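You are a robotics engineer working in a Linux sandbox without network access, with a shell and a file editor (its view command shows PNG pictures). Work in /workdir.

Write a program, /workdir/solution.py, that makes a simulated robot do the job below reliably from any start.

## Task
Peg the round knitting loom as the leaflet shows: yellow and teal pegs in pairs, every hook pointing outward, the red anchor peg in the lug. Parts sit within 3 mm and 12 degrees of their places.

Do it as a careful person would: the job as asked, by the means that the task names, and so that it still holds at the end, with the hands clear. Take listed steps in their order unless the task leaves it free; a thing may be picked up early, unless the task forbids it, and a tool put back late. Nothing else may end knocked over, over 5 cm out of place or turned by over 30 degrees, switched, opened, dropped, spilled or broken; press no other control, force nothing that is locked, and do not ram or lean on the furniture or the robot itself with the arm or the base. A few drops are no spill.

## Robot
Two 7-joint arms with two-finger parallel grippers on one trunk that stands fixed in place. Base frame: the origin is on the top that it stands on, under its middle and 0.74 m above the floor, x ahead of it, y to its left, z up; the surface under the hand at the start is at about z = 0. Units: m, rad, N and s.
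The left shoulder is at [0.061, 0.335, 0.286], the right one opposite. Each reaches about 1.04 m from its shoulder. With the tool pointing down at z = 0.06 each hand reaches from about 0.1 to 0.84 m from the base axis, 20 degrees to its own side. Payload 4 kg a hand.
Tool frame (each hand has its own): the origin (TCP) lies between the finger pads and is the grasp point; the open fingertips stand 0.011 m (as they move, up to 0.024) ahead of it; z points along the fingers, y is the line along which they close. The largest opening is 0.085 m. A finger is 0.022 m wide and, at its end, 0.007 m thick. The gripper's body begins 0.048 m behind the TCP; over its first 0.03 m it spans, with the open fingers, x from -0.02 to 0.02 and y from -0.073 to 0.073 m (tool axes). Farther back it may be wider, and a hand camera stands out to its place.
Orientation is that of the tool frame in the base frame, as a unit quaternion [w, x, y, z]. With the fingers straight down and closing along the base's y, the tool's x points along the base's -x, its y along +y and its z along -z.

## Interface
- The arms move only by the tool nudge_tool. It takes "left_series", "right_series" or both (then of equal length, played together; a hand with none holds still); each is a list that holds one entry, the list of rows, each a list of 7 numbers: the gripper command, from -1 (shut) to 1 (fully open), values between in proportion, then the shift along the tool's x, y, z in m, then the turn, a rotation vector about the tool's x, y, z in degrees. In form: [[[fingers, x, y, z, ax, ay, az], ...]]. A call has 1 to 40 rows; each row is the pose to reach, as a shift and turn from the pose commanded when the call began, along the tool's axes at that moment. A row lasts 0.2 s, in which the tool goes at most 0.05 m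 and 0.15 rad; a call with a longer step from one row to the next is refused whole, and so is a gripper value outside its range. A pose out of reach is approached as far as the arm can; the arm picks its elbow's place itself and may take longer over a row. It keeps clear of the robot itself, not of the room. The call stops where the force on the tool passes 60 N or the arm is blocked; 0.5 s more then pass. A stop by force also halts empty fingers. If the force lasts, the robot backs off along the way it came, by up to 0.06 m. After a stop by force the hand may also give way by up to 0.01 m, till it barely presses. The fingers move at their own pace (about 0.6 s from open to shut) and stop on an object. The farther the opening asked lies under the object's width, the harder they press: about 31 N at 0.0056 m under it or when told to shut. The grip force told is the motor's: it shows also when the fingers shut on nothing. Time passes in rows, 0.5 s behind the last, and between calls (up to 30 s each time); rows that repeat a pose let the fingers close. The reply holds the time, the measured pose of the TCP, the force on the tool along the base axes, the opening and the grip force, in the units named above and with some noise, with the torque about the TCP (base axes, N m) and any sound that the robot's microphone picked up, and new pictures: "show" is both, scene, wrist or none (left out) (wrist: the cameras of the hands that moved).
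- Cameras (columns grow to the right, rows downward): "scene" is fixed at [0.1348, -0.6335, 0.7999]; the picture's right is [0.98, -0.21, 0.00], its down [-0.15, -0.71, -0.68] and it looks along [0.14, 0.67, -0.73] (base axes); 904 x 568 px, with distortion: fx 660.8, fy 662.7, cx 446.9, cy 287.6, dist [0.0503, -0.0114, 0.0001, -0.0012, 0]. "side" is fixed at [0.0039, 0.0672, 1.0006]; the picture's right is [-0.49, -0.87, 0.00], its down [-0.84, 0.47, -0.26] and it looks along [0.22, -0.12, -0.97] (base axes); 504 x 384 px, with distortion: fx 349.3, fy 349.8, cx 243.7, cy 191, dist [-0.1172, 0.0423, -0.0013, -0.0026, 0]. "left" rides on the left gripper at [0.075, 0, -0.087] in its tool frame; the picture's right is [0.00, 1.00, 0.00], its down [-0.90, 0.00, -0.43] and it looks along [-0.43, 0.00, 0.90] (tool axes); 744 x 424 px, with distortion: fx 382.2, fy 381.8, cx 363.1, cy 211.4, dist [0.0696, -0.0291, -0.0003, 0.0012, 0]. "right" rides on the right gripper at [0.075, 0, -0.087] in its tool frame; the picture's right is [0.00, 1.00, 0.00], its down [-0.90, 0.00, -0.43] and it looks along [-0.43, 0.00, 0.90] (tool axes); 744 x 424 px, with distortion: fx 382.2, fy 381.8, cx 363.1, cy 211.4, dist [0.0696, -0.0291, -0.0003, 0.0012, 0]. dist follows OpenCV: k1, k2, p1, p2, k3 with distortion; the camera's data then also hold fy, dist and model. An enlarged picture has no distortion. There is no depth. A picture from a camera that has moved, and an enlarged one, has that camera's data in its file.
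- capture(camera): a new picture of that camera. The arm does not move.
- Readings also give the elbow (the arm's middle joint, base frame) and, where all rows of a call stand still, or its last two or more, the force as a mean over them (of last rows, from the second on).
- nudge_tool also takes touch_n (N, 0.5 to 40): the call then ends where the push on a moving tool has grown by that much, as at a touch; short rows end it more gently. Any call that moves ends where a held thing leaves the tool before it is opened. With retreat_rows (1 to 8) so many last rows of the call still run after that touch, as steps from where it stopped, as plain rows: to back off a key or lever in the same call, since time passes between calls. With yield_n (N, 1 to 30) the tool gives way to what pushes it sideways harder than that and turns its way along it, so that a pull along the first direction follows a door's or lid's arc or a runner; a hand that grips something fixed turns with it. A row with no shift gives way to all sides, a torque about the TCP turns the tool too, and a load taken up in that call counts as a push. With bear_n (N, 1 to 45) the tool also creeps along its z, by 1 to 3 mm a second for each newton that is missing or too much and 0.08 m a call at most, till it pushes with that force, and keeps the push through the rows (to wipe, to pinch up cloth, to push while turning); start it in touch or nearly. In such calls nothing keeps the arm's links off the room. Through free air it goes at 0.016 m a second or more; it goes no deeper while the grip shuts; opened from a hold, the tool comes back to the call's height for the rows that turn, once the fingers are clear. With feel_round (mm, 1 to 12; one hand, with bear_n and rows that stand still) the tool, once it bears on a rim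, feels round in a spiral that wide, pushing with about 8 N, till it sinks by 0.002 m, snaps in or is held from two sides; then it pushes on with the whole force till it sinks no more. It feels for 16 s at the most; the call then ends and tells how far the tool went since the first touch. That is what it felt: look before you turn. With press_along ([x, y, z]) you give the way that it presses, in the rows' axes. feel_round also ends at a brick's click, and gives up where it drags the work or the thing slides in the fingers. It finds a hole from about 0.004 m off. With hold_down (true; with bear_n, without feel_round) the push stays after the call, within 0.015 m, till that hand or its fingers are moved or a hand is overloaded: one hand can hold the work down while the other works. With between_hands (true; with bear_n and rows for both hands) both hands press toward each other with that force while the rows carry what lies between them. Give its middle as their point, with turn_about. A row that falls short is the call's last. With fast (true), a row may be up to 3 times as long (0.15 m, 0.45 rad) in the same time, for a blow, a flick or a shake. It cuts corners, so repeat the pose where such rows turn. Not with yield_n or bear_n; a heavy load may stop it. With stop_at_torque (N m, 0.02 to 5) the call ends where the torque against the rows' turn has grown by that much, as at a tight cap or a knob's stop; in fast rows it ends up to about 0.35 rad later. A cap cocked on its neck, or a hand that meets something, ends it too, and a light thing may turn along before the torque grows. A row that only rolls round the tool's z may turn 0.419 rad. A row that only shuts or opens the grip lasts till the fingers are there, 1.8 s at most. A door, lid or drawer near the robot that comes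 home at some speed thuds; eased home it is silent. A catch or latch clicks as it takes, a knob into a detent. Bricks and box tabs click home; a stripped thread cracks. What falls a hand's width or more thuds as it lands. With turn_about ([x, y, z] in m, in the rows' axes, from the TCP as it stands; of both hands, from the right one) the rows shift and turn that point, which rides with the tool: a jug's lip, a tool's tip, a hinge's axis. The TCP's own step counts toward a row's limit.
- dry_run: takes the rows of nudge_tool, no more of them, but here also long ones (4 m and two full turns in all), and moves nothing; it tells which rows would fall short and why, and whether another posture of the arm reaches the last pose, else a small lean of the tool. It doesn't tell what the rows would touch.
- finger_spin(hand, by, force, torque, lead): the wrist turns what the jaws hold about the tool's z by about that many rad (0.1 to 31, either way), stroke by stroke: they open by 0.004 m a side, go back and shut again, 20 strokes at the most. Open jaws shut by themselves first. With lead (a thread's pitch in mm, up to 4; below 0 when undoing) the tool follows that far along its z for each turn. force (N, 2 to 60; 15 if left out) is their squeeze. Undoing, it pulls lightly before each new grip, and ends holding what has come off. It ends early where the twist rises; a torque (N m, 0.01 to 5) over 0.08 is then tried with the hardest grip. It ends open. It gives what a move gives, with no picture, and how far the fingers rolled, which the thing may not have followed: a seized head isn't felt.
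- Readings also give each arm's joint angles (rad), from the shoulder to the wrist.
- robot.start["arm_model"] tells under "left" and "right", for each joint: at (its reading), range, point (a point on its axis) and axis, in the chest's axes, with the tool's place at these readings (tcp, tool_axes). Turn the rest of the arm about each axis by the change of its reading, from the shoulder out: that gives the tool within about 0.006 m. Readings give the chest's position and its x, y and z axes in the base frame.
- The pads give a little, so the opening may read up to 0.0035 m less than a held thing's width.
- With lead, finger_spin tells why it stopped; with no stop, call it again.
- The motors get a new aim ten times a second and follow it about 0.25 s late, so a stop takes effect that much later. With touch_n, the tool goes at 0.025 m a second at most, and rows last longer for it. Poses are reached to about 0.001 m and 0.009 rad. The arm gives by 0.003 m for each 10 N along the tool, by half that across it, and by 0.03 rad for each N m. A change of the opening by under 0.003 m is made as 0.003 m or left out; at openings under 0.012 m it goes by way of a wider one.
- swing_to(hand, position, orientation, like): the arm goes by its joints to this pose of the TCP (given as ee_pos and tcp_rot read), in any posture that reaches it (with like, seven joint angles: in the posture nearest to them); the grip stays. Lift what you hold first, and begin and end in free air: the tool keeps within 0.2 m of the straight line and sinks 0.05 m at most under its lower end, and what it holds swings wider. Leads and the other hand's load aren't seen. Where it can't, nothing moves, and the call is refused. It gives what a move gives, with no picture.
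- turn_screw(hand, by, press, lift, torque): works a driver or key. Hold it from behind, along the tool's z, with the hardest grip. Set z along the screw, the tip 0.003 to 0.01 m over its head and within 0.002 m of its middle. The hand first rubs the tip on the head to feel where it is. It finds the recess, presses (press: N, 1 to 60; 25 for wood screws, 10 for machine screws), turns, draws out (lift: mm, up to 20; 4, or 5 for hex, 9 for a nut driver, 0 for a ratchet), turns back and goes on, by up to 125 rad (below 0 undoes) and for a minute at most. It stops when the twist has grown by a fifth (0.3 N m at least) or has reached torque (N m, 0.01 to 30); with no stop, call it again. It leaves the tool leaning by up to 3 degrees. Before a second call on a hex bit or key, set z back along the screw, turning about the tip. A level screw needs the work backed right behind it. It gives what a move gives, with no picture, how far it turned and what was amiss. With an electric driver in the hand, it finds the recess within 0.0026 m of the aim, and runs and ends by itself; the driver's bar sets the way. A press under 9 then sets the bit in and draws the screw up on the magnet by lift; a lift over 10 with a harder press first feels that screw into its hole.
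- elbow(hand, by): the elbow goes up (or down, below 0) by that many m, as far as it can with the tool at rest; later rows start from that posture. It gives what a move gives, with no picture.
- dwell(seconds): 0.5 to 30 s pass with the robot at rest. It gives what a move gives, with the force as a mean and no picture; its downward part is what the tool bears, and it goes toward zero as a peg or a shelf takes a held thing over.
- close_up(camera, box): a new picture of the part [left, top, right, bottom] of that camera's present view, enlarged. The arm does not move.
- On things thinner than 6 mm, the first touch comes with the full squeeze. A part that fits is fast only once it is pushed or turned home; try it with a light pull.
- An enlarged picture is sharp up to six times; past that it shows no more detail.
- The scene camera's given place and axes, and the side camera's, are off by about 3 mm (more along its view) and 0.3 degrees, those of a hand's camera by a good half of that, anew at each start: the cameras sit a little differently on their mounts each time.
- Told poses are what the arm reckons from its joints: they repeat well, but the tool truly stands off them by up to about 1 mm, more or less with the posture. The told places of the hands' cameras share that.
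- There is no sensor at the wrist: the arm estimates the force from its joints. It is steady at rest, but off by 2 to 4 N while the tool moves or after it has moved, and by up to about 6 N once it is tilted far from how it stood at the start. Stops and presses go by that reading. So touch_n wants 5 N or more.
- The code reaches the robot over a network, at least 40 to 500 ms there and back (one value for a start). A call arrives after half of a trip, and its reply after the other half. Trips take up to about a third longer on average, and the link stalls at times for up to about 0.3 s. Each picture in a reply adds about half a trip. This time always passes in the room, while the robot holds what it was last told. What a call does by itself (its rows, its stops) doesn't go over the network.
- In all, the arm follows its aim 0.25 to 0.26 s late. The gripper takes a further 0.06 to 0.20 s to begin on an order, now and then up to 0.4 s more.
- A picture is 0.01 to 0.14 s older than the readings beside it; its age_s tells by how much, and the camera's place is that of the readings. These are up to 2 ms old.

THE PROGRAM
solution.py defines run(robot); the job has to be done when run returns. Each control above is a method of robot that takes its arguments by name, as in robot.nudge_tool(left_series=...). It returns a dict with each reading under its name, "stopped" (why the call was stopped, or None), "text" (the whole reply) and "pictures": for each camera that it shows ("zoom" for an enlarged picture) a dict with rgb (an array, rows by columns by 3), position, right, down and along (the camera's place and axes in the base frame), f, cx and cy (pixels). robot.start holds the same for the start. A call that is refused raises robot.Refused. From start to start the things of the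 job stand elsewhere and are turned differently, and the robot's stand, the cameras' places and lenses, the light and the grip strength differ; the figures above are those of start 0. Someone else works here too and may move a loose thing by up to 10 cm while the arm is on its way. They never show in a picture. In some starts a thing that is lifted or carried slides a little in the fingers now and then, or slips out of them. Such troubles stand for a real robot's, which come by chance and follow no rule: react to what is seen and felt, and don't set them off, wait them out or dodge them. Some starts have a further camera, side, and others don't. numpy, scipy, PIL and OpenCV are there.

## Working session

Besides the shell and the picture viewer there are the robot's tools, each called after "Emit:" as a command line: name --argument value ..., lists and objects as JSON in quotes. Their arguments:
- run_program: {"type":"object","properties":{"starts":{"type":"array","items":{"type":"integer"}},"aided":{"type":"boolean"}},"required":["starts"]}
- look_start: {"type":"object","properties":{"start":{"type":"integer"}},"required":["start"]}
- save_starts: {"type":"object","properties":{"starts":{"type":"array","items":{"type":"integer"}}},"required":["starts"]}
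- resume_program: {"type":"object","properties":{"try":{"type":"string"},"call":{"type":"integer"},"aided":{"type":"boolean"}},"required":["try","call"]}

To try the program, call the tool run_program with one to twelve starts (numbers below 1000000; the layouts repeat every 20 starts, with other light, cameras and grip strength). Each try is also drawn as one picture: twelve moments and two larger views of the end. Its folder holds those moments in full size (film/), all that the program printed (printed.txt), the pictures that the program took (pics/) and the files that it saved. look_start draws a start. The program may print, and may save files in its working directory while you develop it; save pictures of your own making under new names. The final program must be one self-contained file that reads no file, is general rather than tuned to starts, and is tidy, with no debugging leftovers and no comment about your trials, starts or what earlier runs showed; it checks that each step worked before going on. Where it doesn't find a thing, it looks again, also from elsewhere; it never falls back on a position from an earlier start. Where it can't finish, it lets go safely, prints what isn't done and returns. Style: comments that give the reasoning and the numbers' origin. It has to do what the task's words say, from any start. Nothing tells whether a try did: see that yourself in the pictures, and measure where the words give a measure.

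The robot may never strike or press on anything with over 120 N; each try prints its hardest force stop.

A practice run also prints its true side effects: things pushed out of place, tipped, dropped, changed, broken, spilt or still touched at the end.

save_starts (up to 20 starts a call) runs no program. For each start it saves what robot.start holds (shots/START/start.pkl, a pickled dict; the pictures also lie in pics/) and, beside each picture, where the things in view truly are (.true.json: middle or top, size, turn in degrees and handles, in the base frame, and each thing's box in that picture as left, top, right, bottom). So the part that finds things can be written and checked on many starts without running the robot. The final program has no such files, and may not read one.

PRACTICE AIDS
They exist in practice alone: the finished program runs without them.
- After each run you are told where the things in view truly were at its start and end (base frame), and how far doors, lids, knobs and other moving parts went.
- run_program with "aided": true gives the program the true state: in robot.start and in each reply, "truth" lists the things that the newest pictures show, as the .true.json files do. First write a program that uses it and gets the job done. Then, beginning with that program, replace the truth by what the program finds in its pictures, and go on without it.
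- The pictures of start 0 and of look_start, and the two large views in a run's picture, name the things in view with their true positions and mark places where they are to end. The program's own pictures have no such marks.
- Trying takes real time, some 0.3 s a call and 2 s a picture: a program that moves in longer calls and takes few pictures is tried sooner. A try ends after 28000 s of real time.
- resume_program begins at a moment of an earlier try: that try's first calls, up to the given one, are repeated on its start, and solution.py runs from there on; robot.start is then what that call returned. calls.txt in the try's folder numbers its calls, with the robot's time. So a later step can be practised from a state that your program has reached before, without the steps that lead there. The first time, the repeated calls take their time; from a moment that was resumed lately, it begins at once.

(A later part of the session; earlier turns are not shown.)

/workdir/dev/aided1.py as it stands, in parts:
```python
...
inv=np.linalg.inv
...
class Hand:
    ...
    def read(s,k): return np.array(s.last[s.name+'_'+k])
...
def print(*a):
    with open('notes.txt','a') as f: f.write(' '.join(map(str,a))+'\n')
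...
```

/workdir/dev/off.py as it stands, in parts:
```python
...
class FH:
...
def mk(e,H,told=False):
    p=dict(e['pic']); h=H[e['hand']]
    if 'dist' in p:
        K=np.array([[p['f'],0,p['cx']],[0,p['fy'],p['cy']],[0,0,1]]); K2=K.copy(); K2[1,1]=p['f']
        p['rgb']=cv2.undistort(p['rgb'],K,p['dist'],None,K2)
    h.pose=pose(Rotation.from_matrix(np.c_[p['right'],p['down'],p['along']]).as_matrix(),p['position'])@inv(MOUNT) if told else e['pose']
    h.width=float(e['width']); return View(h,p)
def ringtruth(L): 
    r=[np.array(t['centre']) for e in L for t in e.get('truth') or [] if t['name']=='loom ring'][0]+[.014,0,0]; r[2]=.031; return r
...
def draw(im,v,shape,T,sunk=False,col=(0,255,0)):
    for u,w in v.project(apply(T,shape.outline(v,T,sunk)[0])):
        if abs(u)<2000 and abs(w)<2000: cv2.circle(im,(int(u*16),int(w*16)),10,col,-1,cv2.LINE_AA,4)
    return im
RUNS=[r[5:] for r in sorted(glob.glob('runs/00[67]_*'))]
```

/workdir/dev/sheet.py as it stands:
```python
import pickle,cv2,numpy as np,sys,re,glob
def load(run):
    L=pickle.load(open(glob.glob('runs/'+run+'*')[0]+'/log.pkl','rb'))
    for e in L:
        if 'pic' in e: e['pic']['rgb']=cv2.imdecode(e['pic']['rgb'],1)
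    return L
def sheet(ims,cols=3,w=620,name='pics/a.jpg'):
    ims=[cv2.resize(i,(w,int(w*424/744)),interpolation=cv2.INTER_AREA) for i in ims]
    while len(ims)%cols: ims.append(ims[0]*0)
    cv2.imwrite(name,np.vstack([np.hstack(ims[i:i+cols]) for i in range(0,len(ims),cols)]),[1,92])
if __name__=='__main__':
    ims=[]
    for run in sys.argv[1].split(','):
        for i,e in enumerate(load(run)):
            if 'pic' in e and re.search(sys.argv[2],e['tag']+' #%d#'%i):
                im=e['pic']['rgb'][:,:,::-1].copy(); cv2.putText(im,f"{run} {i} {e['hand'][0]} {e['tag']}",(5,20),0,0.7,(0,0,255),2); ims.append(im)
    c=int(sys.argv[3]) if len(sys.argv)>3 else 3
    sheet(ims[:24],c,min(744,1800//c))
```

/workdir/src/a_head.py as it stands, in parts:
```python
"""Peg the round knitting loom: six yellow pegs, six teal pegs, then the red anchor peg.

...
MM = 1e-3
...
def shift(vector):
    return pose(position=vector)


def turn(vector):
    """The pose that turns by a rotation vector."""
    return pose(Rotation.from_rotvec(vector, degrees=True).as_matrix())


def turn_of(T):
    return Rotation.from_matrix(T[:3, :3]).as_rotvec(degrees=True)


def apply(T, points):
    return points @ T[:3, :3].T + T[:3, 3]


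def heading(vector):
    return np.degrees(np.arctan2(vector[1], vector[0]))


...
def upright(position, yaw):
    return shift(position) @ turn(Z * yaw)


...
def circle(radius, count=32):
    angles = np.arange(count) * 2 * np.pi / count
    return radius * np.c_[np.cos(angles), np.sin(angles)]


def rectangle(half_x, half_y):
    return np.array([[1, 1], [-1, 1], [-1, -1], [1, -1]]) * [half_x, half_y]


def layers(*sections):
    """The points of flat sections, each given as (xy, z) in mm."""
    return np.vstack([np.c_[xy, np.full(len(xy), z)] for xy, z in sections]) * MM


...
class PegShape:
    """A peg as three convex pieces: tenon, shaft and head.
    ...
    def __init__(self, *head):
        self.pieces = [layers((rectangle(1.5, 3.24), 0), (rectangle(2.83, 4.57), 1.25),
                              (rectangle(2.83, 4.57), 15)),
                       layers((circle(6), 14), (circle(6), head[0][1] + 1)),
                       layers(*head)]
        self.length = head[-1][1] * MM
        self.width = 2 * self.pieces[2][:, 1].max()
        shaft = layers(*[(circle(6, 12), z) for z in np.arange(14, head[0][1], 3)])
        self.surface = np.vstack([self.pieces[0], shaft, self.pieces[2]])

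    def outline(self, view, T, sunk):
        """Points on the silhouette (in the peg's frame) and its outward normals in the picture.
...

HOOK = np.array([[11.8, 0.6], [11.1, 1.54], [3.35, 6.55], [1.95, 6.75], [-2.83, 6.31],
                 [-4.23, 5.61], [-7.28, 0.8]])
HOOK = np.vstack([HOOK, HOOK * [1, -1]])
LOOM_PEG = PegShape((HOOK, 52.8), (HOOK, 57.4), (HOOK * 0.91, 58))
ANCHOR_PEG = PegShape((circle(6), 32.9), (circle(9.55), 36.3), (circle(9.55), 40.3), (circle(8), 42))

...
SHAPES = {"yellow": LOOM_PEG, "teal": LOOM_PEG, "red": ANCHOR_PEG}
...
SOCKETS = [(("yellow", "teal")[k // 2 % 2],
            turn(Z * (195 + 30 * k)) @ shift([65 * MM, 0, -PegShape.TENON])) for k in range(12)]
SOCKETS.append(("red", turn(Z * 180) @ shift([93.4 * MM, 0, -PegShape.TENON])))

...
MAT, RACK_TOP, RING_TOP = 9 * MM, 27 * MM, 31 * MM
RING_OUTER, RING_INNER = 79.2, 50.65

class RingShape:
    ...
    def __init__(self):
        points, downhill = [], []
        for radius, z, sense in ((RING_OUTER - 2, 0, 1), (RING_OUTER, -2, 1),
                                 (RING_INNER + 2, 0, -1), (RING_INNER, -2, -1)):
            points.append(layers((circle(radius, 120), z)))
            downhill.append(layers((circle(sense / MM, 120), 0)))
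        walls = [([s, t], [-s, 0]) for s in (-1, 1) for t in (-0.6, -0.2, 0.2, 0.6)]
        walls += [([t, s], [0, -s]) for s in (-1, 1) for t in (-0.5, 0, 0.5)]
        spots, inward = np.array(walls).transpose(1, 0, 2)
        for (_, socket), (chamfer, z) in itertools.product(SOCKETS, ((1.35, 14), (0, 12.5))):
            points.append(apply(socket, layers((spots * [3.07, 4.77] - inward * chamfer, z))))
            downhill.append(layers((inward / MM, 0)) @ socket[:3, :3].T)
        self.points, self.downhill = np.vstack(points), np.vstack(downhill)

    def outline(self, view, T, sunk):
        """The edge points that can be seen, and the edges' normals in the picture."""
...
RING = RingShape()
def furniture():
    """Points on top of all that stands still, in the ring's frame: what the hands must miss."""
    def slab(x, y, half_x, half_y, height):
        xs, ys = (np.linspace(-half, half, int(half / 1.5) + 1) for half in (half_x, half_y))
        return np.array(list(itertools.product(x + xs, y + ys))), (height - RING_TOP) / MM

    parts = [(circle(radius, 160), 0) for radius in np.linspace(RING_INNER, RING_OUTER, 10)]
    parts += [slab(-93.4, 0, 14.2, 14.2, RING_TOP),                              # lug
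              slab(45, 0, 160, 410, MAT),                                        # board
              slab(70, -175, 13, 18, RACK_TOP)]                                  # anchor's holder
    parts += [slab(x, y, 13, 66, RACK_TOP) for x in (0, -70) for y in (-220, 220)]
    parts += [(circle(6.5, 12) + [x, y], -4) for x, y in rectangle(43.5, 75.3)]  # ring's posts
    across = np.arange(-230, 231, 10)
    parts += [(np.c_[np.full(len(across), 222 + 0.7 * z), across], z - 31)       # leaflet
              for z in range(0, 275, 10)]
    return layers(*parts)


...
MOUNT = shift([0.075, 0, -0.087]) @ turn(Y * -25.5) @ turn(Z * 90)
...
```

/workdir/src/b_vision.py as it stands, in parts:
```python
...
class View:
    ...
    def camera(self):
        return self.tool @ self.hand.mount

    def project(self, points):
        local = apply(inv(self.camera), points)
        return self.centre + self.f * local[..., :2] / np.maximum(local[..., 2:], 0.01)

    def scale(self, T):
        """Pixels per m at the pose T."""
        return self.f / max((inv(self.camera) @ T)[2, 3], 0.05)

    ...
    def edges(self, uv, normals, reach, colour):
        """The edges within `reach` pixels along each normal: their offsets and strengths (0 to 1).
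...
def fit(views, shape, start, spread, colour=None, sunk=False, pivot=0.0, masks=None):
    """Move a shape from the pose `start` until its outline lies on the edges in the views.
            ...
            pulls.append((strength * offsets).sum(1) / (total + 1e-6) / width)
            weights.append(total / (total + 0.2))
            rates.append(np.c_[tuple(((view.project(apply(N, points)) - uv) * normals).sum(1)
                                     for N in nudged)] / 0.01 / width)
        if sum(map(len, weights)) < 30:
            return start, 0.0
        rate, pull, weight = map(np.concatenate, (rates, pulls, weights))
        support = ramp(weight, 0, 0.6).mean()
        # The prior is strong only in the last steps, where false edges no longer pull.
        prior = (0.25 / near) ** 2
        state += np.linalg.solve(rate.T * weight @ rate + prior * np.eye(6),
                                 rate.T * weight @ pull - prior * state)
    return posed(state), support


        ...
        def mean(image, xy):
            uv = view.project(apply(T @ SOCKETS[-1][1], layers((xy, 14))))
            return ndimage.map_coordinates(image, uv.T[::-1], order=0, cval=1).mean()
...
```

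View /workdir/pics/a.jpg

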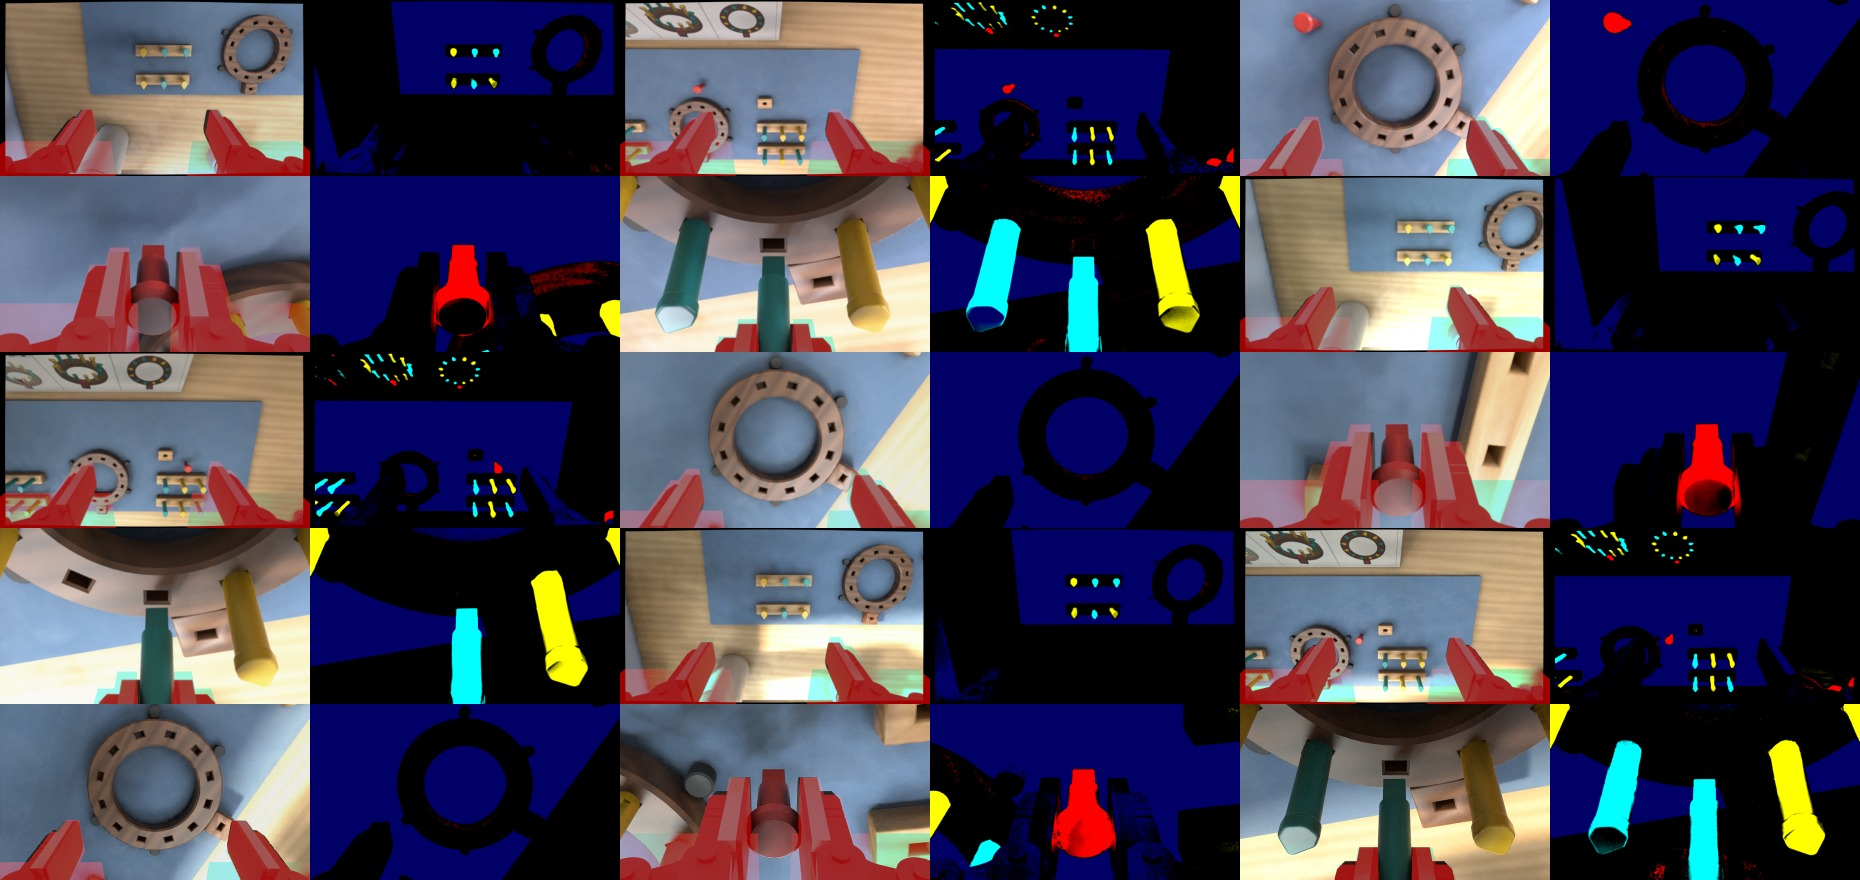

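```bash
cd /workdir; cat > dev/t2.py <<'E'
exec(open('dev/off.py').read())
def fitring(v,T0):
    m=v.open*(cv2.dilate(np.maximum.reduce([v.colours[c] for c in ('yellow','teal')]),np.ones((9,9)))<0.5).astype('u1')
    T,s=fit([v],RING,T0,[3,3,3,.05,.05,.3],masks=[m]); T,s=fit([v],RING,T,[1,1,2,.05,.05,.3],masks=[m]); return T,s
for run in RUNS[2:]:
    L=load(run); H={'left':FH(),'right':FH()}; r=ringtruth(L)
    for hand in H:
        out=''
        for told in (0,1):
            D={}
            for e in L:
                k=e['tag'].split()[0]
                if e['hand']==hand and k in('survey','ring','held','done') and 'R' not in e['tag']:
                    v=mk(e,H,told); T,s=fitring(v,shift(r-Z*.003))
                    if s>0.6: D.setdefault(k if k!='done' else 'held',[]).append(np.r_[v.camera[:3,:3].T@(T[:3,3]-r)*1e3,(T[2,3]-r[2])*1e3,s])
            A={k:np.array(d) for k,d in D.items()}
            out+=' | '+' '.join('%s %s'%(k[0],A[k].mean(0)[:3].round(1)) for k in A if k!='survey')+' sz %.1f'%(A['survey'][:,3].mean() if 'survey' in A else 0)+' sd %s n%d'%(A['held'].std(0)[:3].round(1),len(A['held']))
        print(run[4:],hand[0],out)
E
python3 dev/t2.py
```

```text
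start1 l  | r [0.3 0.7 3.1] h [ 0.2 -0.4  0.9] sz -3.2 sd [0.2 0.2 0.2] n12 | r [0.2 0.9 2.4] h [ 0.3 -0.2  0.3] sz -3.9 sd [0.3 0.3 0.3] n12
start1 r  | r [ 0.2 -0.3  4.6] h [ 0.3 -1.   2.3] sz -6.8 sd [0.3 0.2 0.2] n10 | r [-0.1  0.   4.4] h [ 0.1 -0.8  2.1] sz -6.9 sd [0.3 0.5 0.7] n10
start2 l  | r [0.2 0.9 1. ] h [ 0.6 -0.5 -0.9] sz -2.8 sd [0.1 0.1 0.3] n12 | r [0.5 1.1 0.4] h [ 0.6 -0.3 -1.4] sz -2.0 sd [0.2 0.2 0.3] n12
start2 r  | r [-0.7 -0.9  5.2] h [-0.4 -1.6  3.1] sz -5.5 sd [0.5 0.3 0.4] n12 | r [-0.6 -0.4  4.8] h [-0.4 -1.6  2.7] sz -4.9 sd [0.5 0.6 0.6] n12
start3 l  | r [-2.  -1.   5.6] h [-1.6 -2.1  3.6] sz -7.9 sd [0.3 0.2 0.2] n12 | r [-1.6 -1.2  5.1] h [-1.6 -1.9  3.2] sz -7.0 sd [0.3 0.2 0.2] n12
start3 r  | r [-0.9  0.7  3.6] h [-0.7 -0.3  1.8] sz -5.1 sd [0.1 0.1 0.2] n12 | r [-0.5  0.7  3.3] h [-0.7 -0.4  1.4] sz -5.1 sd [0.7 0.3 0.4] n12
start4 l  | r [-0.2 -0.5  2.8] h [ 0.2 -2.1  0.4] sz -4.0 sd [0.8 0.3 0.2] n12 | r [-0.1 -0.7  2.1] h [ 0.1 -1.7 -0.2] sz -3.8 sd [0.3 0.2 0.2] n12
start4 r  | r [1.  1.4 2. ] h [ 0.9  0.2 -0.3] sz -4.5 sd [0.2 0.1 0.2] n12 | r [1.6 1.3 1.7] h [ 1.   0.4 -0.4] sz -4.2 sd [0.8 0.2 0.5] n12
start5 l  | r [-1.2  2.4  4.3] h [-0.7  1.2  2.5] sz -5.2 sd [0.6 0.3 0.4] n12 | r [-1.4  2.6  3.7] h [-0.8  1.6  1.9] sz -4.7 sd [1.  0.4 0.3] n12
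start5 r  | r [-0.4 -1.7  3.2] h [ 0.1 -2.3  1.4] sz -5.5 sd [0.3 0.3 0.3] n12 | r [-0.9 -1.6  2.8] h [ 0.1 -2.3  1. ] sz -4.7 sd [0.9 0.5 0.6] n12
start7 l  | r [-0.1  1.   4.9] h [-0.9 -0.1  2.7] sz -6.1 sd [0.5 0.2 0.5] n12 | r [0.3 0.8 4.2] h [-0.8  0.1  2.2] sz -5.2 sd [1.  0.3 0.4] n12
start7 r  | r [ 2.3 -0.8  6.5] h [ 2.4 -1.2  4.3] sz -7.9 sd [0.1 0.2 0.2] n12 | r [ 2.5 -0.4  6.3] h [ 2.1 -1.1  4. ] sz -8.3 sd [0.6 0.3 0.5] n12
start8 l  | r [1.5 2.2 4.3] h [1.4 1.  2. ] sz -7.2 sd [0.3 0.3 0.3] n12 | r [1.5 2.2 3.4] h [1.5 1.2 1.4] sz -5.9 sd [0.4 0.4 0.6] n12
start8 r  | r [-1.5  0.5  4. ] h [-1.4 -0.1  1.9] sz -6.2 sd [0.2 0.2 0.2] n12 | r [-1.3  1.3  3.8] h [-1.5  0.2  1.7] sz -5.7 sd [0.8 0.4 0.5] n12
start9 l  | r [-0.1 -1.8  3. ] h [ 0.5 -2.5  0.9] sz -5.6 sd [0.3 0.3 0.5] n12 | r [-0.2 -1.6  2.2] h [ 0.5 -2.1  0.4] sz -5.0 sd [0.3 0.3 0.4] n12
start9 r  | r [0.8 1.4 6.5] h [0.9 0.4 4. ] sz -6.4 sd [0.1 0.2 0.2] n12 | r [0.4 1.3 6. ] h [0.9 0.4 3.7] sz -6.6 sd [1.  0.4 0.5] n12
```

```bash
cd /workdir; cat > dev/t3.py <<'E'
exec(open('dev/off.py').read())
R=[];A=[]
for run in RUNS[2:]:
    L=load(run); r=ringtruth(L); seen=set()
    for e in L:
        if e['tag'].startswith('done'):
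            for t in e['truth']:
                d=(np.array(t['centre'])-r)*1e3
                if 'peg' in t['name'] and norm(d[:2])<100 and t['foot_top_z'][0]==0.017 and tuple(t['centre']) not in seen:
                    seen.add(tuple(t['centre'])); (R if t['name']=='loom peg' else A).append([norm(d[:2]),(heading(d))%30])
print(np.mean(R,0),np.std(R,0),len(R),np.mean(A,0))
# scale from two-camera triangulation on well separated views
from scipy.optimize import least_squares
P0=RING.points.copy()
for sc in (1,.99,.983,.975):
    RING.points=P0*[sc,sc,1]; D={'ring':[],'held':[],'survey':[]}
    for run in RUNS[3:8]:
        L=load(run); H={'left':FH(),'right':FH()}; r=ringtruth(L)
        for e in L:
            k=e['tag'].split()[0]
            if k in D and 'R' not in e['tag']:
                v=mk(e,H); m=v.open*(cv2.dilate(np.maximum.reduce([v.colours[c] for c in ('yellow','teal')]),np.ones((9,9)))<0.5).astype('u1')
                T,s=fit([v],RING,shift(r-Z*.002),[3,3,3,.05,.05,.3],masks=[m]); T,s=fit([v],RING,T,[1,1,2,.05,.05,.3],masks=[m])
                if s>.6: D[k].append(np.r_[v.camera[:3,:3].T@(T[:3,3]-r)*1e3,(T[2,3]-r[2])*1e3,s])
    print(sc,{k:np.mean(d,0) for k,d in D.items()})
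E
python3 dev/t3.py
```

```text
[66.42 15.  ] [0.29 0.27] 117 [92.  0.]
1 {'ring': array([-0.2 ,  0.15,  3.91, -3.73,  0.87]), 'held': array([-0.02, -0.85,  1.82, -1.81,  0.98]), 'survey': array([-0.1 ,  0.79,  5.44, -5.03,  0.8 ])}
0.99 {'ring': array([-0.2 ,  0.15,  1.46, -1.37,  0.87]), 'held': array([-0.02, -0.22,  0.8 , -0.68,  0.98]), 'survey': array([-0.14,  0.63,  1.7 , -1.46,  0.8 ])}
0.983 {'ring': array([-0.2 ,  0.15, -0.25,  0.29,  0.87]), 'held': array([-0.02,  0.21,  0.08,  0.11,  0.98]), 'survey': array([-0.28,  0.49, -1.07,  1.17,  0.8 ])}
0.975 {'ring': array([-0.2 ,  0.16, -2.21,  2.18,  0.87]), 'held': array([-0.02,  0.71, -0.73,  1.01,  0.98]), 'survey': array([-0.41,  0.34, -4.2 ,  4.14,  0.8 ])}
```

```bash
cd /workdir; python3 - <<'E'
import re
s=open('src/a_head.py').read()
s=s.replace('shift([65 * MM','shift([64 * MM').replace('93.4 * MM','92 * MM').replace('79.2, 50.65','78, 50').replace('slab(-93.4, 0, 14.2, 14.2,','slab(-92, 0, 14, 14,').replace('[3.07, 4.77]','[3.02, 4.7]').replace('rectangle(43.5, 75.3)','rectangle(43, 74.5)')
open('src/a_head.py','w').write(s)
E
cat >> dev/off.py <<'E'
def calibrated(L):
    H={'left':FH(),'right':FH()}; r=ringtruth(L)
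    for n,h in H.items():
        A=[];b=[]
        for e in L:
            if e['tag']=='ring' and e['hand']==n:
                v=mk(e,H); T,s=fit([v],RING,shift(r),[3,3,3,.05,.05,.3]); T,s=fit([v],RING,T,[1,1,2,.05,.05,.3])
                A.append(np.c_[np.eye(3),-v.camera[:3,:3]]); b.append(T[:3,3])
        A.append([[0,0,1,0,0,0]]); b.append([RING_TOP])
        x=np.linalg.lstsq(np.vstack(A),np.concatenate(b),rcond=None)[0]
        h.mount=h.mount@shift(x[3:]); h.ring=x[:3]
    return H,r
COL={'Y':'yellow','T':'teal','R':'red'}
E
cat > dev/t4.py <<'E'
exec(open('dev/off.py').read())
from scipy.optimize import least_squares
items=[]
for run in RUNS[3:]:
    L=load(run); H,r=calibrated(L); print(run,[((h.ring-r)*1e3,(inv(MOUNT)@h.mount)[:3,3]*1e3) for h in H.values()])
    for e in L:
        w=e['tag'].split()
        if w[0] in('pick','done') and w[1]!='R':
            v=mk(e,H); 
            T0=upright(e['pose'][:3,3]-Z*.093,180) if w[0]=='pick' else shift(r)@turn(Z*int(w[1][1:]))@shift([.064,0,-.014])
            T0[2,3]=.013 if w[0]=='pick' else .017
            T,s=fit([v],LOOM_PEG,T0,[2,2,.1,.5,.5,3],COL[w[1][0]],True); T2,s2=fit([v],LOOM_PEG,T,[3,3,3,.5,.5,3],COL[w[1][0]],True)
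            items.append((w[0],w[1][0],np.r_[(inv(T0)@T)[:3,3]*1e3,turn_of(inv(T0)@T),s,(inv(T0)@T2)[:3,3]*1e3,s2]))
for k in ('pick','done'):
    for c in 'YT':
        A=np.array([i[2] for i in items if i[:2]==(k,c)]); print(k,c,A.mean(0),'\n   sd ',A.std(0),'min',A[:,6].min())
E
python3 dev/t4.py
```

```text
007_start2 [(array([-0.11,  0.15, -0.  ]), array([-0.25, -0.88,  2.55])), (array([0.  , 0.64, 0.  ]), array([ 0.4 ,  0.85, -1.6 ]))]
007_start3 [(array([-0.25,  0.34,  0.  ]), array([ 1.76,  1.15, -1.92])), (array([-0.6 , -0.05,  0.  ]), array([ 0.91, -0.42,  0.07]))]
007_start4 [(array([-0.83,  0.56,  0.  ]), array([-0.05,  0.95,  0.84])), (array([-0.16,  0.12,  0.  ]), array([-1.07, -1.26,  1.61]))]
007_start5 [(array([-0.42,  1.11,  0.  ]), array([ 0.61, -2.19, -0.66])), (array([ 0.29, -0.39, -0.  ]), array([0.62, 1.57, 0.39]))]
007_start7 [(array([ 0.45, -0.31,  0.  ]), array([ 0.25, -1.22, -1.37])), (array([ 0.1 , -0.17,  0.  ]), array([-2.23,  0.74, -2.92]))]
007_start8 [(array([ 0.14, -0.25, -0.  ]), array([-1.34, -2.21, -0.8 ])), (array([0.08, 0.17, 0.  ]), array([ 1.43, -0.5 , -0.42]))]
007_start9 [(array([0.57, 0.11, 0.  ]), array([0.05, 1.52, 0.54])), (array([-0.21,  0.43, -0.  ]), array([-1.03, -1.3 , -2.81]))]
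pick Y [-0.04 -0.05 -0.09  0.01 -0.22  0.24  0.97  0.32 -0.05 -0.7   0.97] 
   sd  [0.48 0.36 0.08 0.12 0.3  0.96 0.03 0.46 0.36 0.53 0.03] min 0.8916627148974274
pick T [-0.    0.07 -0.13  0.03 -0.3   0.12  0.89  0.52  0.06 -1.01  0.9 ] 
   sd  [0.51 0.34 0.05 0.15 0.27 0.45 0.08 0.45 0.33 0.3  0.08] min 0.7374866474822359
done Y [ 0.41  0.17 -0.09 -0.06 -0.18  0.14  0.97  0.72  0.17 -0.62  0.97] 
   sd  [0.38 0.38 0.07 0.15 0.28 0.68 0.04 0.35 0.38 0.46 0.04] min 0.8164122135276474
done T [ 0.39  0.07 -0.14 -0.05 -0.19  0.19  0.98  0.89  0.07 -1.05  0.98] 
   sd  [0.42 0.33 0.06 0.16 0.29 0.74 0.03 0.43 0.34 0.4  0.03] min 0.8594922571514914
```

```bash
cd /workdir; cat > dev/t5.py <<'E'
exec(open('dev/off.py').read())
from scipy.optimize import least_squares
def loom(p):
    r,sx,sy,ox,zh,tx,ty,ct,ch=p
    H=HOOK*[sx,sy]+[ox,0]
    return [layers((rectangle(tx-ct,ty-ct),0),(rectangle(tx,ty),ch),(rectangle(tx,ty),15)),layers((circle(r),14),(circle(r),53.8)),layers((H,zh),(H,57.4),(H*.91,58))]
def anch(p):
    r,R,z1,z2,z3,r4,tx,ty,ch=p
    return [layers((rectangle(tx-1.33,ty-1.33),0),(rectangle(tx,ty),ch),(rectangle(tx,ty),15)),layers((circle(r),14),(circle(r),33.9)),layers((circle(r),z1),(circle(R),z2),(circle(R),z3),(circle(r4),42))]
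for mod,p0,shape,isR in ((loom,[6,1,1,0,52.8,2.83,4.57,1.33,1.25],LOOM_PEG,0),(anch,[6,9.55,32.9,36.3,40.3,8,2.83,4.57,1.25],ANCHOR_PEG,1)):
    A=[];B=[];p0=np.array(p0,float)
    for run in RUNS[3:]:
        L=load(run); H,r=calibrated(L)
        an=[t for e in L for t in e['truth'] if t['name']=='anchor peg' and t['foot_top_z'][0]==.009][0]
        for e in L:
            w=e['tag'].split()+['R']
            if w[0] in('pick','done','lift','anchor') and (w[1]=='R')==isR:
                v=mk(e,H); sunk=w[0]=='done' or w[0]=='pick' and not isR
                if isR: T0=upright(np.r_[an['centre'][:2],.009],an['yaw']+90) if w[0]!='done' else upright(r+[-.092,0,-.014],0)
                else: T0=upright(e['pose'][:3,3],180) if w[0]!='done' else shift(r)@turn(Z*int(w[1][1:]))@shift([.064,0,-.014])
                if w[0]=='lift': T0[2,3]=e['pose'][2,3]-shape.length
                elif w[0]=='pick' and not isR: T0[2,3]=.013
                T,s=fit([v],shape,T0,[2,2,.3,.5,.5,3],COL[w[1][0]],sunk)
                P,n=shape.outline(v,T,sunk); uv=v.project(apply(T,P)); sc=v.scale(T)*MM
                off,st=v.edges(uv,n,3,COL[w[1][0]]); k=st.argmax(1); ok=(st.max(1)>.4)&(ndimage.map_coordinates(v.open,uv.T[::-1],order=0)>0)
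                d=off[np.arange(len(k)),k]/sc
                V=np.vstack(mod(p0)); 
                # barycentric: nearest two model vertices along the hull edge
                Jp=[]
                from scipy.interpolate import LinearNDInterpolator
                idx=np.zeros((len(P),2),int); tt=np.zeros(len(P)); best=np.full(len(P),9.); o=0
                for piece in mod(p0):
                    h=cv2.convexHull(v.project(apply(T,piece)).astype('f4'),returnPoints=False).ravel()+o; o+=len(piece)
                    for i,j in zip(h,np.roll(h,-1)):
                        t=np.clip((P-V[i])@(V[j]-V[i])/norm(V[j]-V[i])**2,0,1); dd=norm(V[i]+t[:,None]*(V[j]-V[i])-P,axis=1); m=dd<best
                        best[m]=dd[m]; idx[m]=i,j; tt[m]=t[m]
                for k in range(len(p0)):
                    dV=np.vstack(mod(p0+np.eye(len(p0))[k]*.01))-V; dP=dV[idx[:,0]]*(1-tt[:,None])+dV[idx[:,1]]*tt[:,None]
                    Jp.append(((v.project(apply(T,P+dP))-uv)*n).sum(1)/.01/sc)
                Jx=[((v.project(apply(T@shift(u[:3]*MM*.01)@turn(u[3:]*.01),P))-uv)*n).sum(1)/.01/sc for u in np.eye(6)]
                Jp=np.array(Jp).T[ok]; Jx=np.array(Jx).T[ok]; d=d[ok]; wt=1/(1+(d/.15)**2)/.3**2
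                x0=np.r_[(inv(T0)@T)[:3,3]*1e3,turn_of(inv(T0)@T)]; sg=np.array([.45,.45,.15 if w[0]!='lift' else .4,.3,.3,2])
                Hx=Jx.T*wt@Jx+np.diag(sg**-2.); gx=Jx.T*wt@d-x0/sg**2; C=Jp.T*wt@Jx
                A.append(Jp.T*wt@Jp-C@np.linalg.solve(Hx,C.T)); B.append(Jp.T*wt@d-C@np.linalg.solve(Hx,gx))
    S=np.linalg.inv(sum(A)+np.eye(len(p0))); print((p0+S@sum(B)).round(3).tolist(),np.sqrt(np.diag(S)).round(3))
E
python3 dev/t5.py
```

```text
[5.957, 1.007, 0.985, -0.23, 53.204, 2.591, 4.521, 1.33, 1.091] [0.   0.   0.   0.03 0.07 0.32 0.02 1.   0.32]
[5.939, 9.469, 32.9, 36.083, 40.153, 7.749, 2.79, 4.508, 1.424] [0.01 0.01 1.   0.09 0.07 0.1  0.03 0.02 0.1 ]
```

```bash
cd /workdir; python3 - <<'E'
s=open('src/a_head.py').read()
s=s.replace('''[layers((rectangle(1.5, 3.24), 0), (rectangle(2.83, 4.57), 1.25),
                              (rectangle(2.83, 4.57), 15)),
                       layers((circle(6), 14), (circle(6), head[0][1] + 1)),''','''[layers((rectangle(1.5, 3.2), 0), (rectangle(2.8, 4.5), 1.3),
                              (rectangle(2.8, 4.5), 15)),
                       layers((circle(5.95), 14), (circle(5.95), head[0][1] + 1)),''')
s=s.replace('''HOOK = np.array([[11.8, 0.6], [11.1, 1.54], [3.35, 6.55], [1.95, 6.75], [-2.83, 6.31],
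                 [-4.23, 5.61], [-7.28, 0.8]])''','''HOOK = np.array([[11.65, 0.6], [10.95, 1.5], [3.15, 6.45], [1.75, 6.65], [-3.05, 6.2],
                 [-4.5, 5.5], [-7.55, 0.8]])''')
s=s.replace('(HOOK, 52.8)','(HOOK, 53.2)').replace('''ANCHOR_PEG = PegShape((circle(6), 32.9), (circle(9.55), 36.3), (circle(9.55), 40.3), (circle(8), 42))''','''ANCHOR_PEG = PegShape((circle(5.95), 32.9), (circle(9.47), 36.1), (circle(9.47), 40.15),
                      (circle(7.75), 42))''')
open('src/a_head.py','w').write(s)
E
cat > dev/t6.py <<'E'
exec(open('dev/off.py').read())
rng=np.random.default_rng(1); items=[]
for run in RUNS[3:]:
    L=load(run); H,r=calibrated(L)
    an=[t for e in L for t in e['truth'] if t['name']=='anchor peg' and t['foot_top_z'][0]==.009][0]
    for e in L:
        w=e['tag'].split()+['R']; c=COL.get(w[1][0]); shape=SHAPES.get(c)
        if w[0]=='pick':
            v=mk(e,H); T0=upright(np.r_[an['centre'][:2],.009],an['yaw']+90) if c=='red' else upright(np.r_[e['pose'][:2,3],.013],180)
            T,s=fit([v],shape,T0,[2,2,.1,.1,.1,3],c,c!='red')
            G=shift(-Z*.035)@e['pose']; held=inv(G)@T
            if c=='red' and held[0,0]>0: held=held@turn(Z*180)
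        if w[0]=='lift': items.append((mk(e,H),held,c,shape,run,e['tag']))
def err(T0,T): D=inv(T0)@T; return np.r_[D[:3,3]*1e3,turn_of(D)]
for sp in ([.5,1.5,.5,1,.5,3],[1,1.5,1,2,2,5],[4,1.5,4,2,10,15]):
  for cc in ('yt','r'):
    A=[]
    for v,held,c,shape,*_ in items:
        if c[0] in cc:
            T0=v.tool@held; T,s=fit([v],shape,T0,sp,c,pivot=shape.length-.003); A.append(np.r_[err(T0,T),s])
    A=np.array(A); print(sp,cc,A.mean(0),A.std(0),A[:,6].min().round(2))
A=[]
for v,held,c,shape,*_ in items*2:
    T0=v.tool@held; pv=shape.length-.003; sp=[4,1.5,4,2,10,15]
    Tg,sg=fit([v],shape,T0,sp,c,pivot=pv)
    d=rng.normal(size=6)*[3,.5,4,.5,8,12]; S=T0@shift(d[:3]*MM+Z*pv)@turn(d[3:])@shift(-Z*pv)
    T,s=fit([v],shape,S,sp,c,pivot=pv);T,s=fit([v],shape,T,sp,c,pivot=pv); A.append(np.r_[err(Tg,T),s,sg,err(T0,S)])
A=np.array(A); bad=(norm(A[:,:3],axis=1)>1.5)|(abs(A[:,5])>5); print(bad.mean(),A[~bad,:7].std(0)); print(A[bad][:25])
E
python3 dev/t6.py
```

```text
[0.5, 1.5, 0.5, 1, 0.5, 3] yt [ 0.04  0.06 -0.05 -0.31 -0.01 -0.67  0.95] [0.37 0.36 0.36 0.59 0.24 1.48 0.07] 0.65
[0.5, 1.5, 0.5, 1, 0.5, 3] r [ 0.12 -0.08 -0.37 -0.13 -0.19 -0.08  0.94] [0.25 0.57 0.43 0.85 0.05 0.45 0.07] 0.79
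[1, 1.5, 1, 2, 2, 5] yt [ 0.08  0.05 -0.1  -0.35  0.08 -0.84  0.95] [0.45 0.37 0.47 0.62 0.65 1.74 0.07] 0.64
[1, 1.5, 1, 2, 2, 5] r [ 0.16 -0.08 -0.42 -0.12 -0.18 -0.1   0.94] [0.31 0.59 0.59 0.91 0.09 0.65 0.07] 0.8
[4, 1.5, 4, 2, 10, 15] yt [ 0.78  0.05 -0.83 -0.35  0.46 -0.2   0.93] [2.25 0.36 2.19 0.69 3.97 4.01 0.09] 0.53
[4, 1.5, 4, 2, 10, 15] r [ 0.15 -0.08 -0.41 -0.13 -0.17 -0.09  0.94] [0.39 0.59 0.73 0.91 0.12 0.7  0.07] 0.8
0.44505494505494503 [0.19 0.06 0.16 0.24 0.68 0.95 0.06]
[[  6.84   0.4   -5.86  -3.61  -8.41  52.95   0.82   1.   -12.14  -1.3    0.92  -0.14  10.35  12.08]
 [  5.57   0.47  -5.04   4.68  -8.28 -47.65   0.81   0.93  -9.77  -1.18  -0.67  -0.21   1.71   2.61]
 [  7.31   0.89  -7.68  -0.89  -3.04  49.15   0.65   0.88   1.34   0.08  -1.28   1.02   5.17   7.96]
 [ -0.31  -0.25   0.3   -0.47  -2.16  -8.09   0.83   0.79  -3.84   0.35   1.57  -0.41   5.85  -6.02]
 [ -1.14  -0.18   1.57   0.2    0.83  62.93   0.82   0.9   12.17  -0.86   4.49  -0.01  -9.99  -3.77]
 [  2.2   -0.42   7.78   0.5   -1.67 -21.8    0.62   0.9   11.97  -1.68   4.51   0.1  -13.05 -14.34]
 [  6.21  -0.57  -5.35  -4.6   -7.9   49.8    0.79   0.95  -0.76   0.17  -2.45  -0.     3.56   5.62]
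 [  0.47  -0.09  -0.26   0.2   -0.59 -60.05   0.8    0.83  -5.18   1.88   0.21  -0.13   8.45 -27.01]
 [  6.68   0.41  -6.49   1.49 -10.   -10.22   0.81   0.91   4.54   0.63  -5.47   0.17  -5.21  10.35]
 [ -1.36   0.12   1.43  -1.14   2.39 -61.93   0.87   0.99   6.25  -0.54   5.28   0.19  -7.01 -18.17]
 [  6.29  -0.45  -6.07  -0.07  -9.7   -7.67   0.8    0.94 -14.41   1.55  -6.43   0.31  20.38 -12.01]
 [  7.07   0.55  -6.7   -0.25 -11.67  11.74   0.77   0.99 -10.41   0.25  -8.12  -0.     7.2   -2.84]
 [  7.06  -0.05  -7.08  -1.09 -10.74  12.09   0.75   0.99 -16.85   0.1    4.87   0.33  15.78   2.51]
 [  6.6    0.61  -6.2   -2.86  -7.37  55.71   0.79   0.95  -9.76  -0.81  -2.08  -0.59   5.1   15.81]
 [  6.84  -0.02  -6.34   0.76 -11.89  -7.34   0.76   1.    -5.04   2.24  -3.3    1.44   7.04 -13.67]
 [  5.23  -0.04  -4.73  -4.26  -8.3   53.41   0.81   0.99   1.14   0.57  -6.11   0.08  -3.67  14.72]
 [  9.9    0.04   6.91   0.33  -8.17   3.71   0.     0.97   9.75   0.75   7.93   1.01  -8.52   4.47]
 [  5.86  -0.29  -5.55  -1.76  -9.31  14.79   0.73   0.9    0.92   0.1   -1.29   0.03  -2.34   9.04]
 [  6.97  -0.23  -6.44   0.69 -10.84 -11.8    0.77   0.95   6.63  -0.14  -5.39   0.39  -5.61 -13.51]
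 [  0.53  -0.23  -0.73  -0.36   0.08 -31.79   0.79   0.79  14.65  -1.27  -1.8    0.31 -14.08 -12.37]
 [  6.05  -0.4   -5.93   0.59 -10.36 -13.75   0.79   1.    -6.73  -0.05   0.54  -0.03   7.19 -10.98]
 [  6.05  -0.44  -5.71   0.17  -9.8  -10.02   0.8    0.98   3.57   1.24  -9.55   1.55  -5.59  -8.76]
 [  1.18  -0.66  -1.48  -0.56  12.92 -55.45   0.53   0.53  -2.36   0.56  -3.61   0.22   1.59  -8.1 ]
 [ -1.11   0.17   1.05   0.61   1.62   2.02   0.96   0.87  -5.32   0.28  -3.49   0.5    1.15   9.39]
 [ -1.14   0.14   0.51   0.64   5.76  11.87   0.76   0.74 -13.14   0.89  -1.43   0.33  14.28  -3.72]]
```

```bash
cd /workdir; python3 - <<'E'
s=open('src/b_vision.py').read()
s=s.replace('''        # The prior is strong only in the last steps, where false edges no longer pull.
        prior = (0.25 / near) ** 2
        state += np.linalg.solve(rate.T * weight @ rate + prior * np.eye(6),
                                 rate.T * weight @ pull - prior * state)''','''        state += np.linalg.solve(rate.T * weight @ rate + np.eye(6), rate.T * weight @ pull - state)''')
open('src/b_vision.py','w').write(s)
s=open('dev/t6.py').read()
s=s.replace("print(A[bad][:25])","print(A[bad][:6])")
s+='''
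ims=[]
for v,held,c,shape,run,tag in items[1::9]:
    T,s=fit([v],shape,v.tool@held,[1,1.5,1,2,2,5],c,pivot=shape.length-.003)
    im=(np.clip(v.rgb[:,:,::-1]**.6,0,1)*255).astype('u1'); im[v.open==0,0]=120; ims+=[draw(im,v,shape,T)[30:,270:480]]
ims=[cv2.resize(i,None,fx=1.6,fy=1.6) for i in ims[:10]]
cv2.imwrite('pics/a.jpg',np.vstack([np.hstack(ims[:5]),np.hstack(ims[5:])]))
'''
open('dev/t6.py','w').write(s)
E
python3 dev/t6.py
```

```text
[0.5, 1.5, 0.5, 1, 0.5, 3] yt [ 0.05  0.08 -0.05 -0.24 -0.03 -0.44  0.95] [0.37 0.34 0.35 0.52 0.22 1.3  0.06] 0.65
[0.5, 1.5, 0.5, 1, 0.5, 3] r [ 0.12 -0.08 -0.37 -0.13 -0.18 -0.09  0.94] [0.25 0.57 0.42 0.85 0.05 0.47 0.07] 0.79
[1, 1.5, 1, 2, 2, 5] yt [ 0.09  0.07 -0.1  -0.25  0.   -0.53  0.95] [0.44 0.35 0.43 0.58 0.58 1.61 0.06] 0.64
[1, 1.5, 1, 2, 2, 5] r [ 0.15 -0.08 -0.42 -0.13 -0.18 -0.09  0.94] [0.3  0.59 0.58 0.9  0.09 0.64 0.07] 0.81
[4, 1.5, 4, 2, 10, 15] yt [ 0.35  0.07 -0.37 -0.26  0.08 -0.44  0.94] [1.2  0.35 1.07 0.55 2.03 2.17 0.07] 0.57
[4, 1.5, 4, 2, 10, 15] r [ 0.16 -0.08 -0.42 -0.13 -0.17 -0.09  0.94] [0.38 0.59 0.72 0.91 0.12 0.71 0.07] 0.8
0.33516483516483514 [0.19 0.07 0.18 0.25 0.72 0.8  0.05]
[[  5.72   0.07  -5.01  -0.37  -7.9    6.55   0.79   0.99 -12.14  -1.3    0.92  -0.14  10.35  12.08]
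 [  6.7    0.38  -6.11   2.33 -11.27 -15.43   0.8    0.93  -9.77  -1.18  -0.67  -0.21   1.71   2.61]
 [ -0.79   0.21   0.56   0.53   3.58   7.96   0.82   0.85   1.34   0.08  -1.28   1.02   5.17   7.96]
 [  6.42  -0.09  -5.77  -0.95 -11.64   7.62   0.76   0.94  -0.76   0.17  -2.45  -0.     3.56   5.62]
 [  2.11  -0.08  -2.91   0.21  -3.56 -11.84   0.8    0.83  -5.18   1.88   0.21  -0.13   8.45 -27.01]
 [  6.91  -0.05  -6.85  -0.94 -11.03   8.16   0.83   0.9    4.54   0.63  -5.47   0.17  -5.21  10.35]]
```

View /workdir/pics/a.jpg

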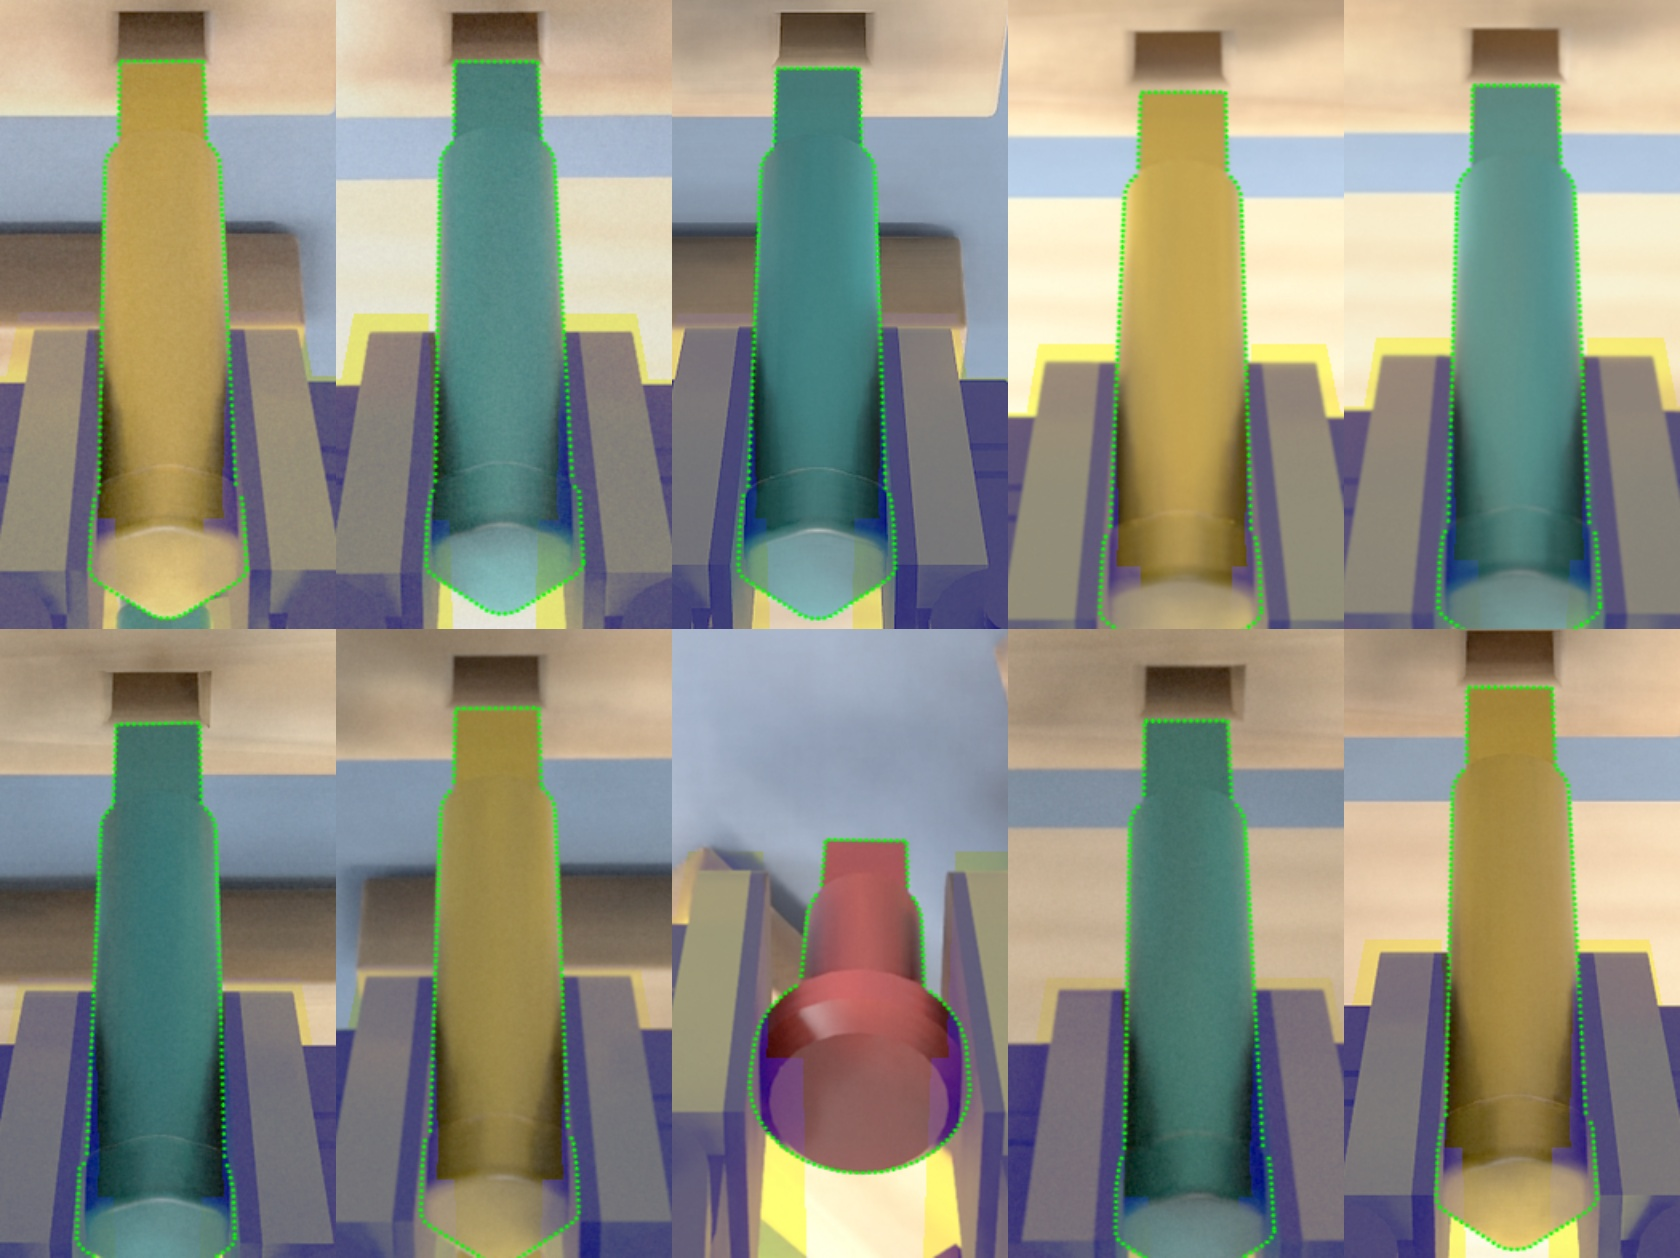

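```bash
cd /workdir; python3 - <<'E'
import pickle,numpy as np
st=pickle.load(open('shots/0/start.pkl','rb'))
print(st['arm_model']['left']['range'], np.round(st['arm_model']['left']['axis'],2).tolist())
print([k for k in st]); print(repr(st['left_tcp_rot']),repr(st['left_ee_pos']))
E
grep -rhoE "(fell short|short|commanded pose)[^.]{0,80}" runs/*/notes.txt runs/*/printed.txt 2>/dev/null | sort | uniq -c | head; grep -h '!!' runs/*/notes.txt | cut -c1-420 | head -5
```

```text
[[-3.05433, 3.05433], [-2.19911, 2.19911], [-3.05433, 3.05433], [0.03491, 2.53073], [-3.05433, 3.05433], [-2.04204, 2.04204], [-3.05433, 3.05433]] [[0.0, 0.0, -1.0], [0.14, 0.99, 0.0], [0.38, -0.05, 0.92], [0.62, 0.76, -0.21], [0.74, -0.65, -0.17], [0.66, 0.75, 0.0], [0.0, 0.0, -1.0]]
['stopped', 'text', 'clock', 'left_ee_pos', 'left_tcp_rot', 'left_contact_force', 'left_torque', 'left_grip_width', 'left_grasp_force', 'left_joint angles', 'left_elbow', 'right_ee_pos', 'right_tcp_rot', 'right_contact_force', 'right_torque', 'right_grip_width', 'right_grasp_force', 'right_joint angles', 'right_elbow', 'chest position', 'chest axes', 'pictures', 'arm_model']
[0.0, -0.001, 1.0, 0.001] [0.4472, 0.1061, 0.3127]
      1 commanded pose is now the measured one
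      1 commanded pose is now the measured one [-13
!! right stopped in row 17 (right hand): the held thing left the tool; the commanded pose is now the measured one [-13.6 -34.9   6.3]  position: [0.0, 0.0001, 0.2858]
```

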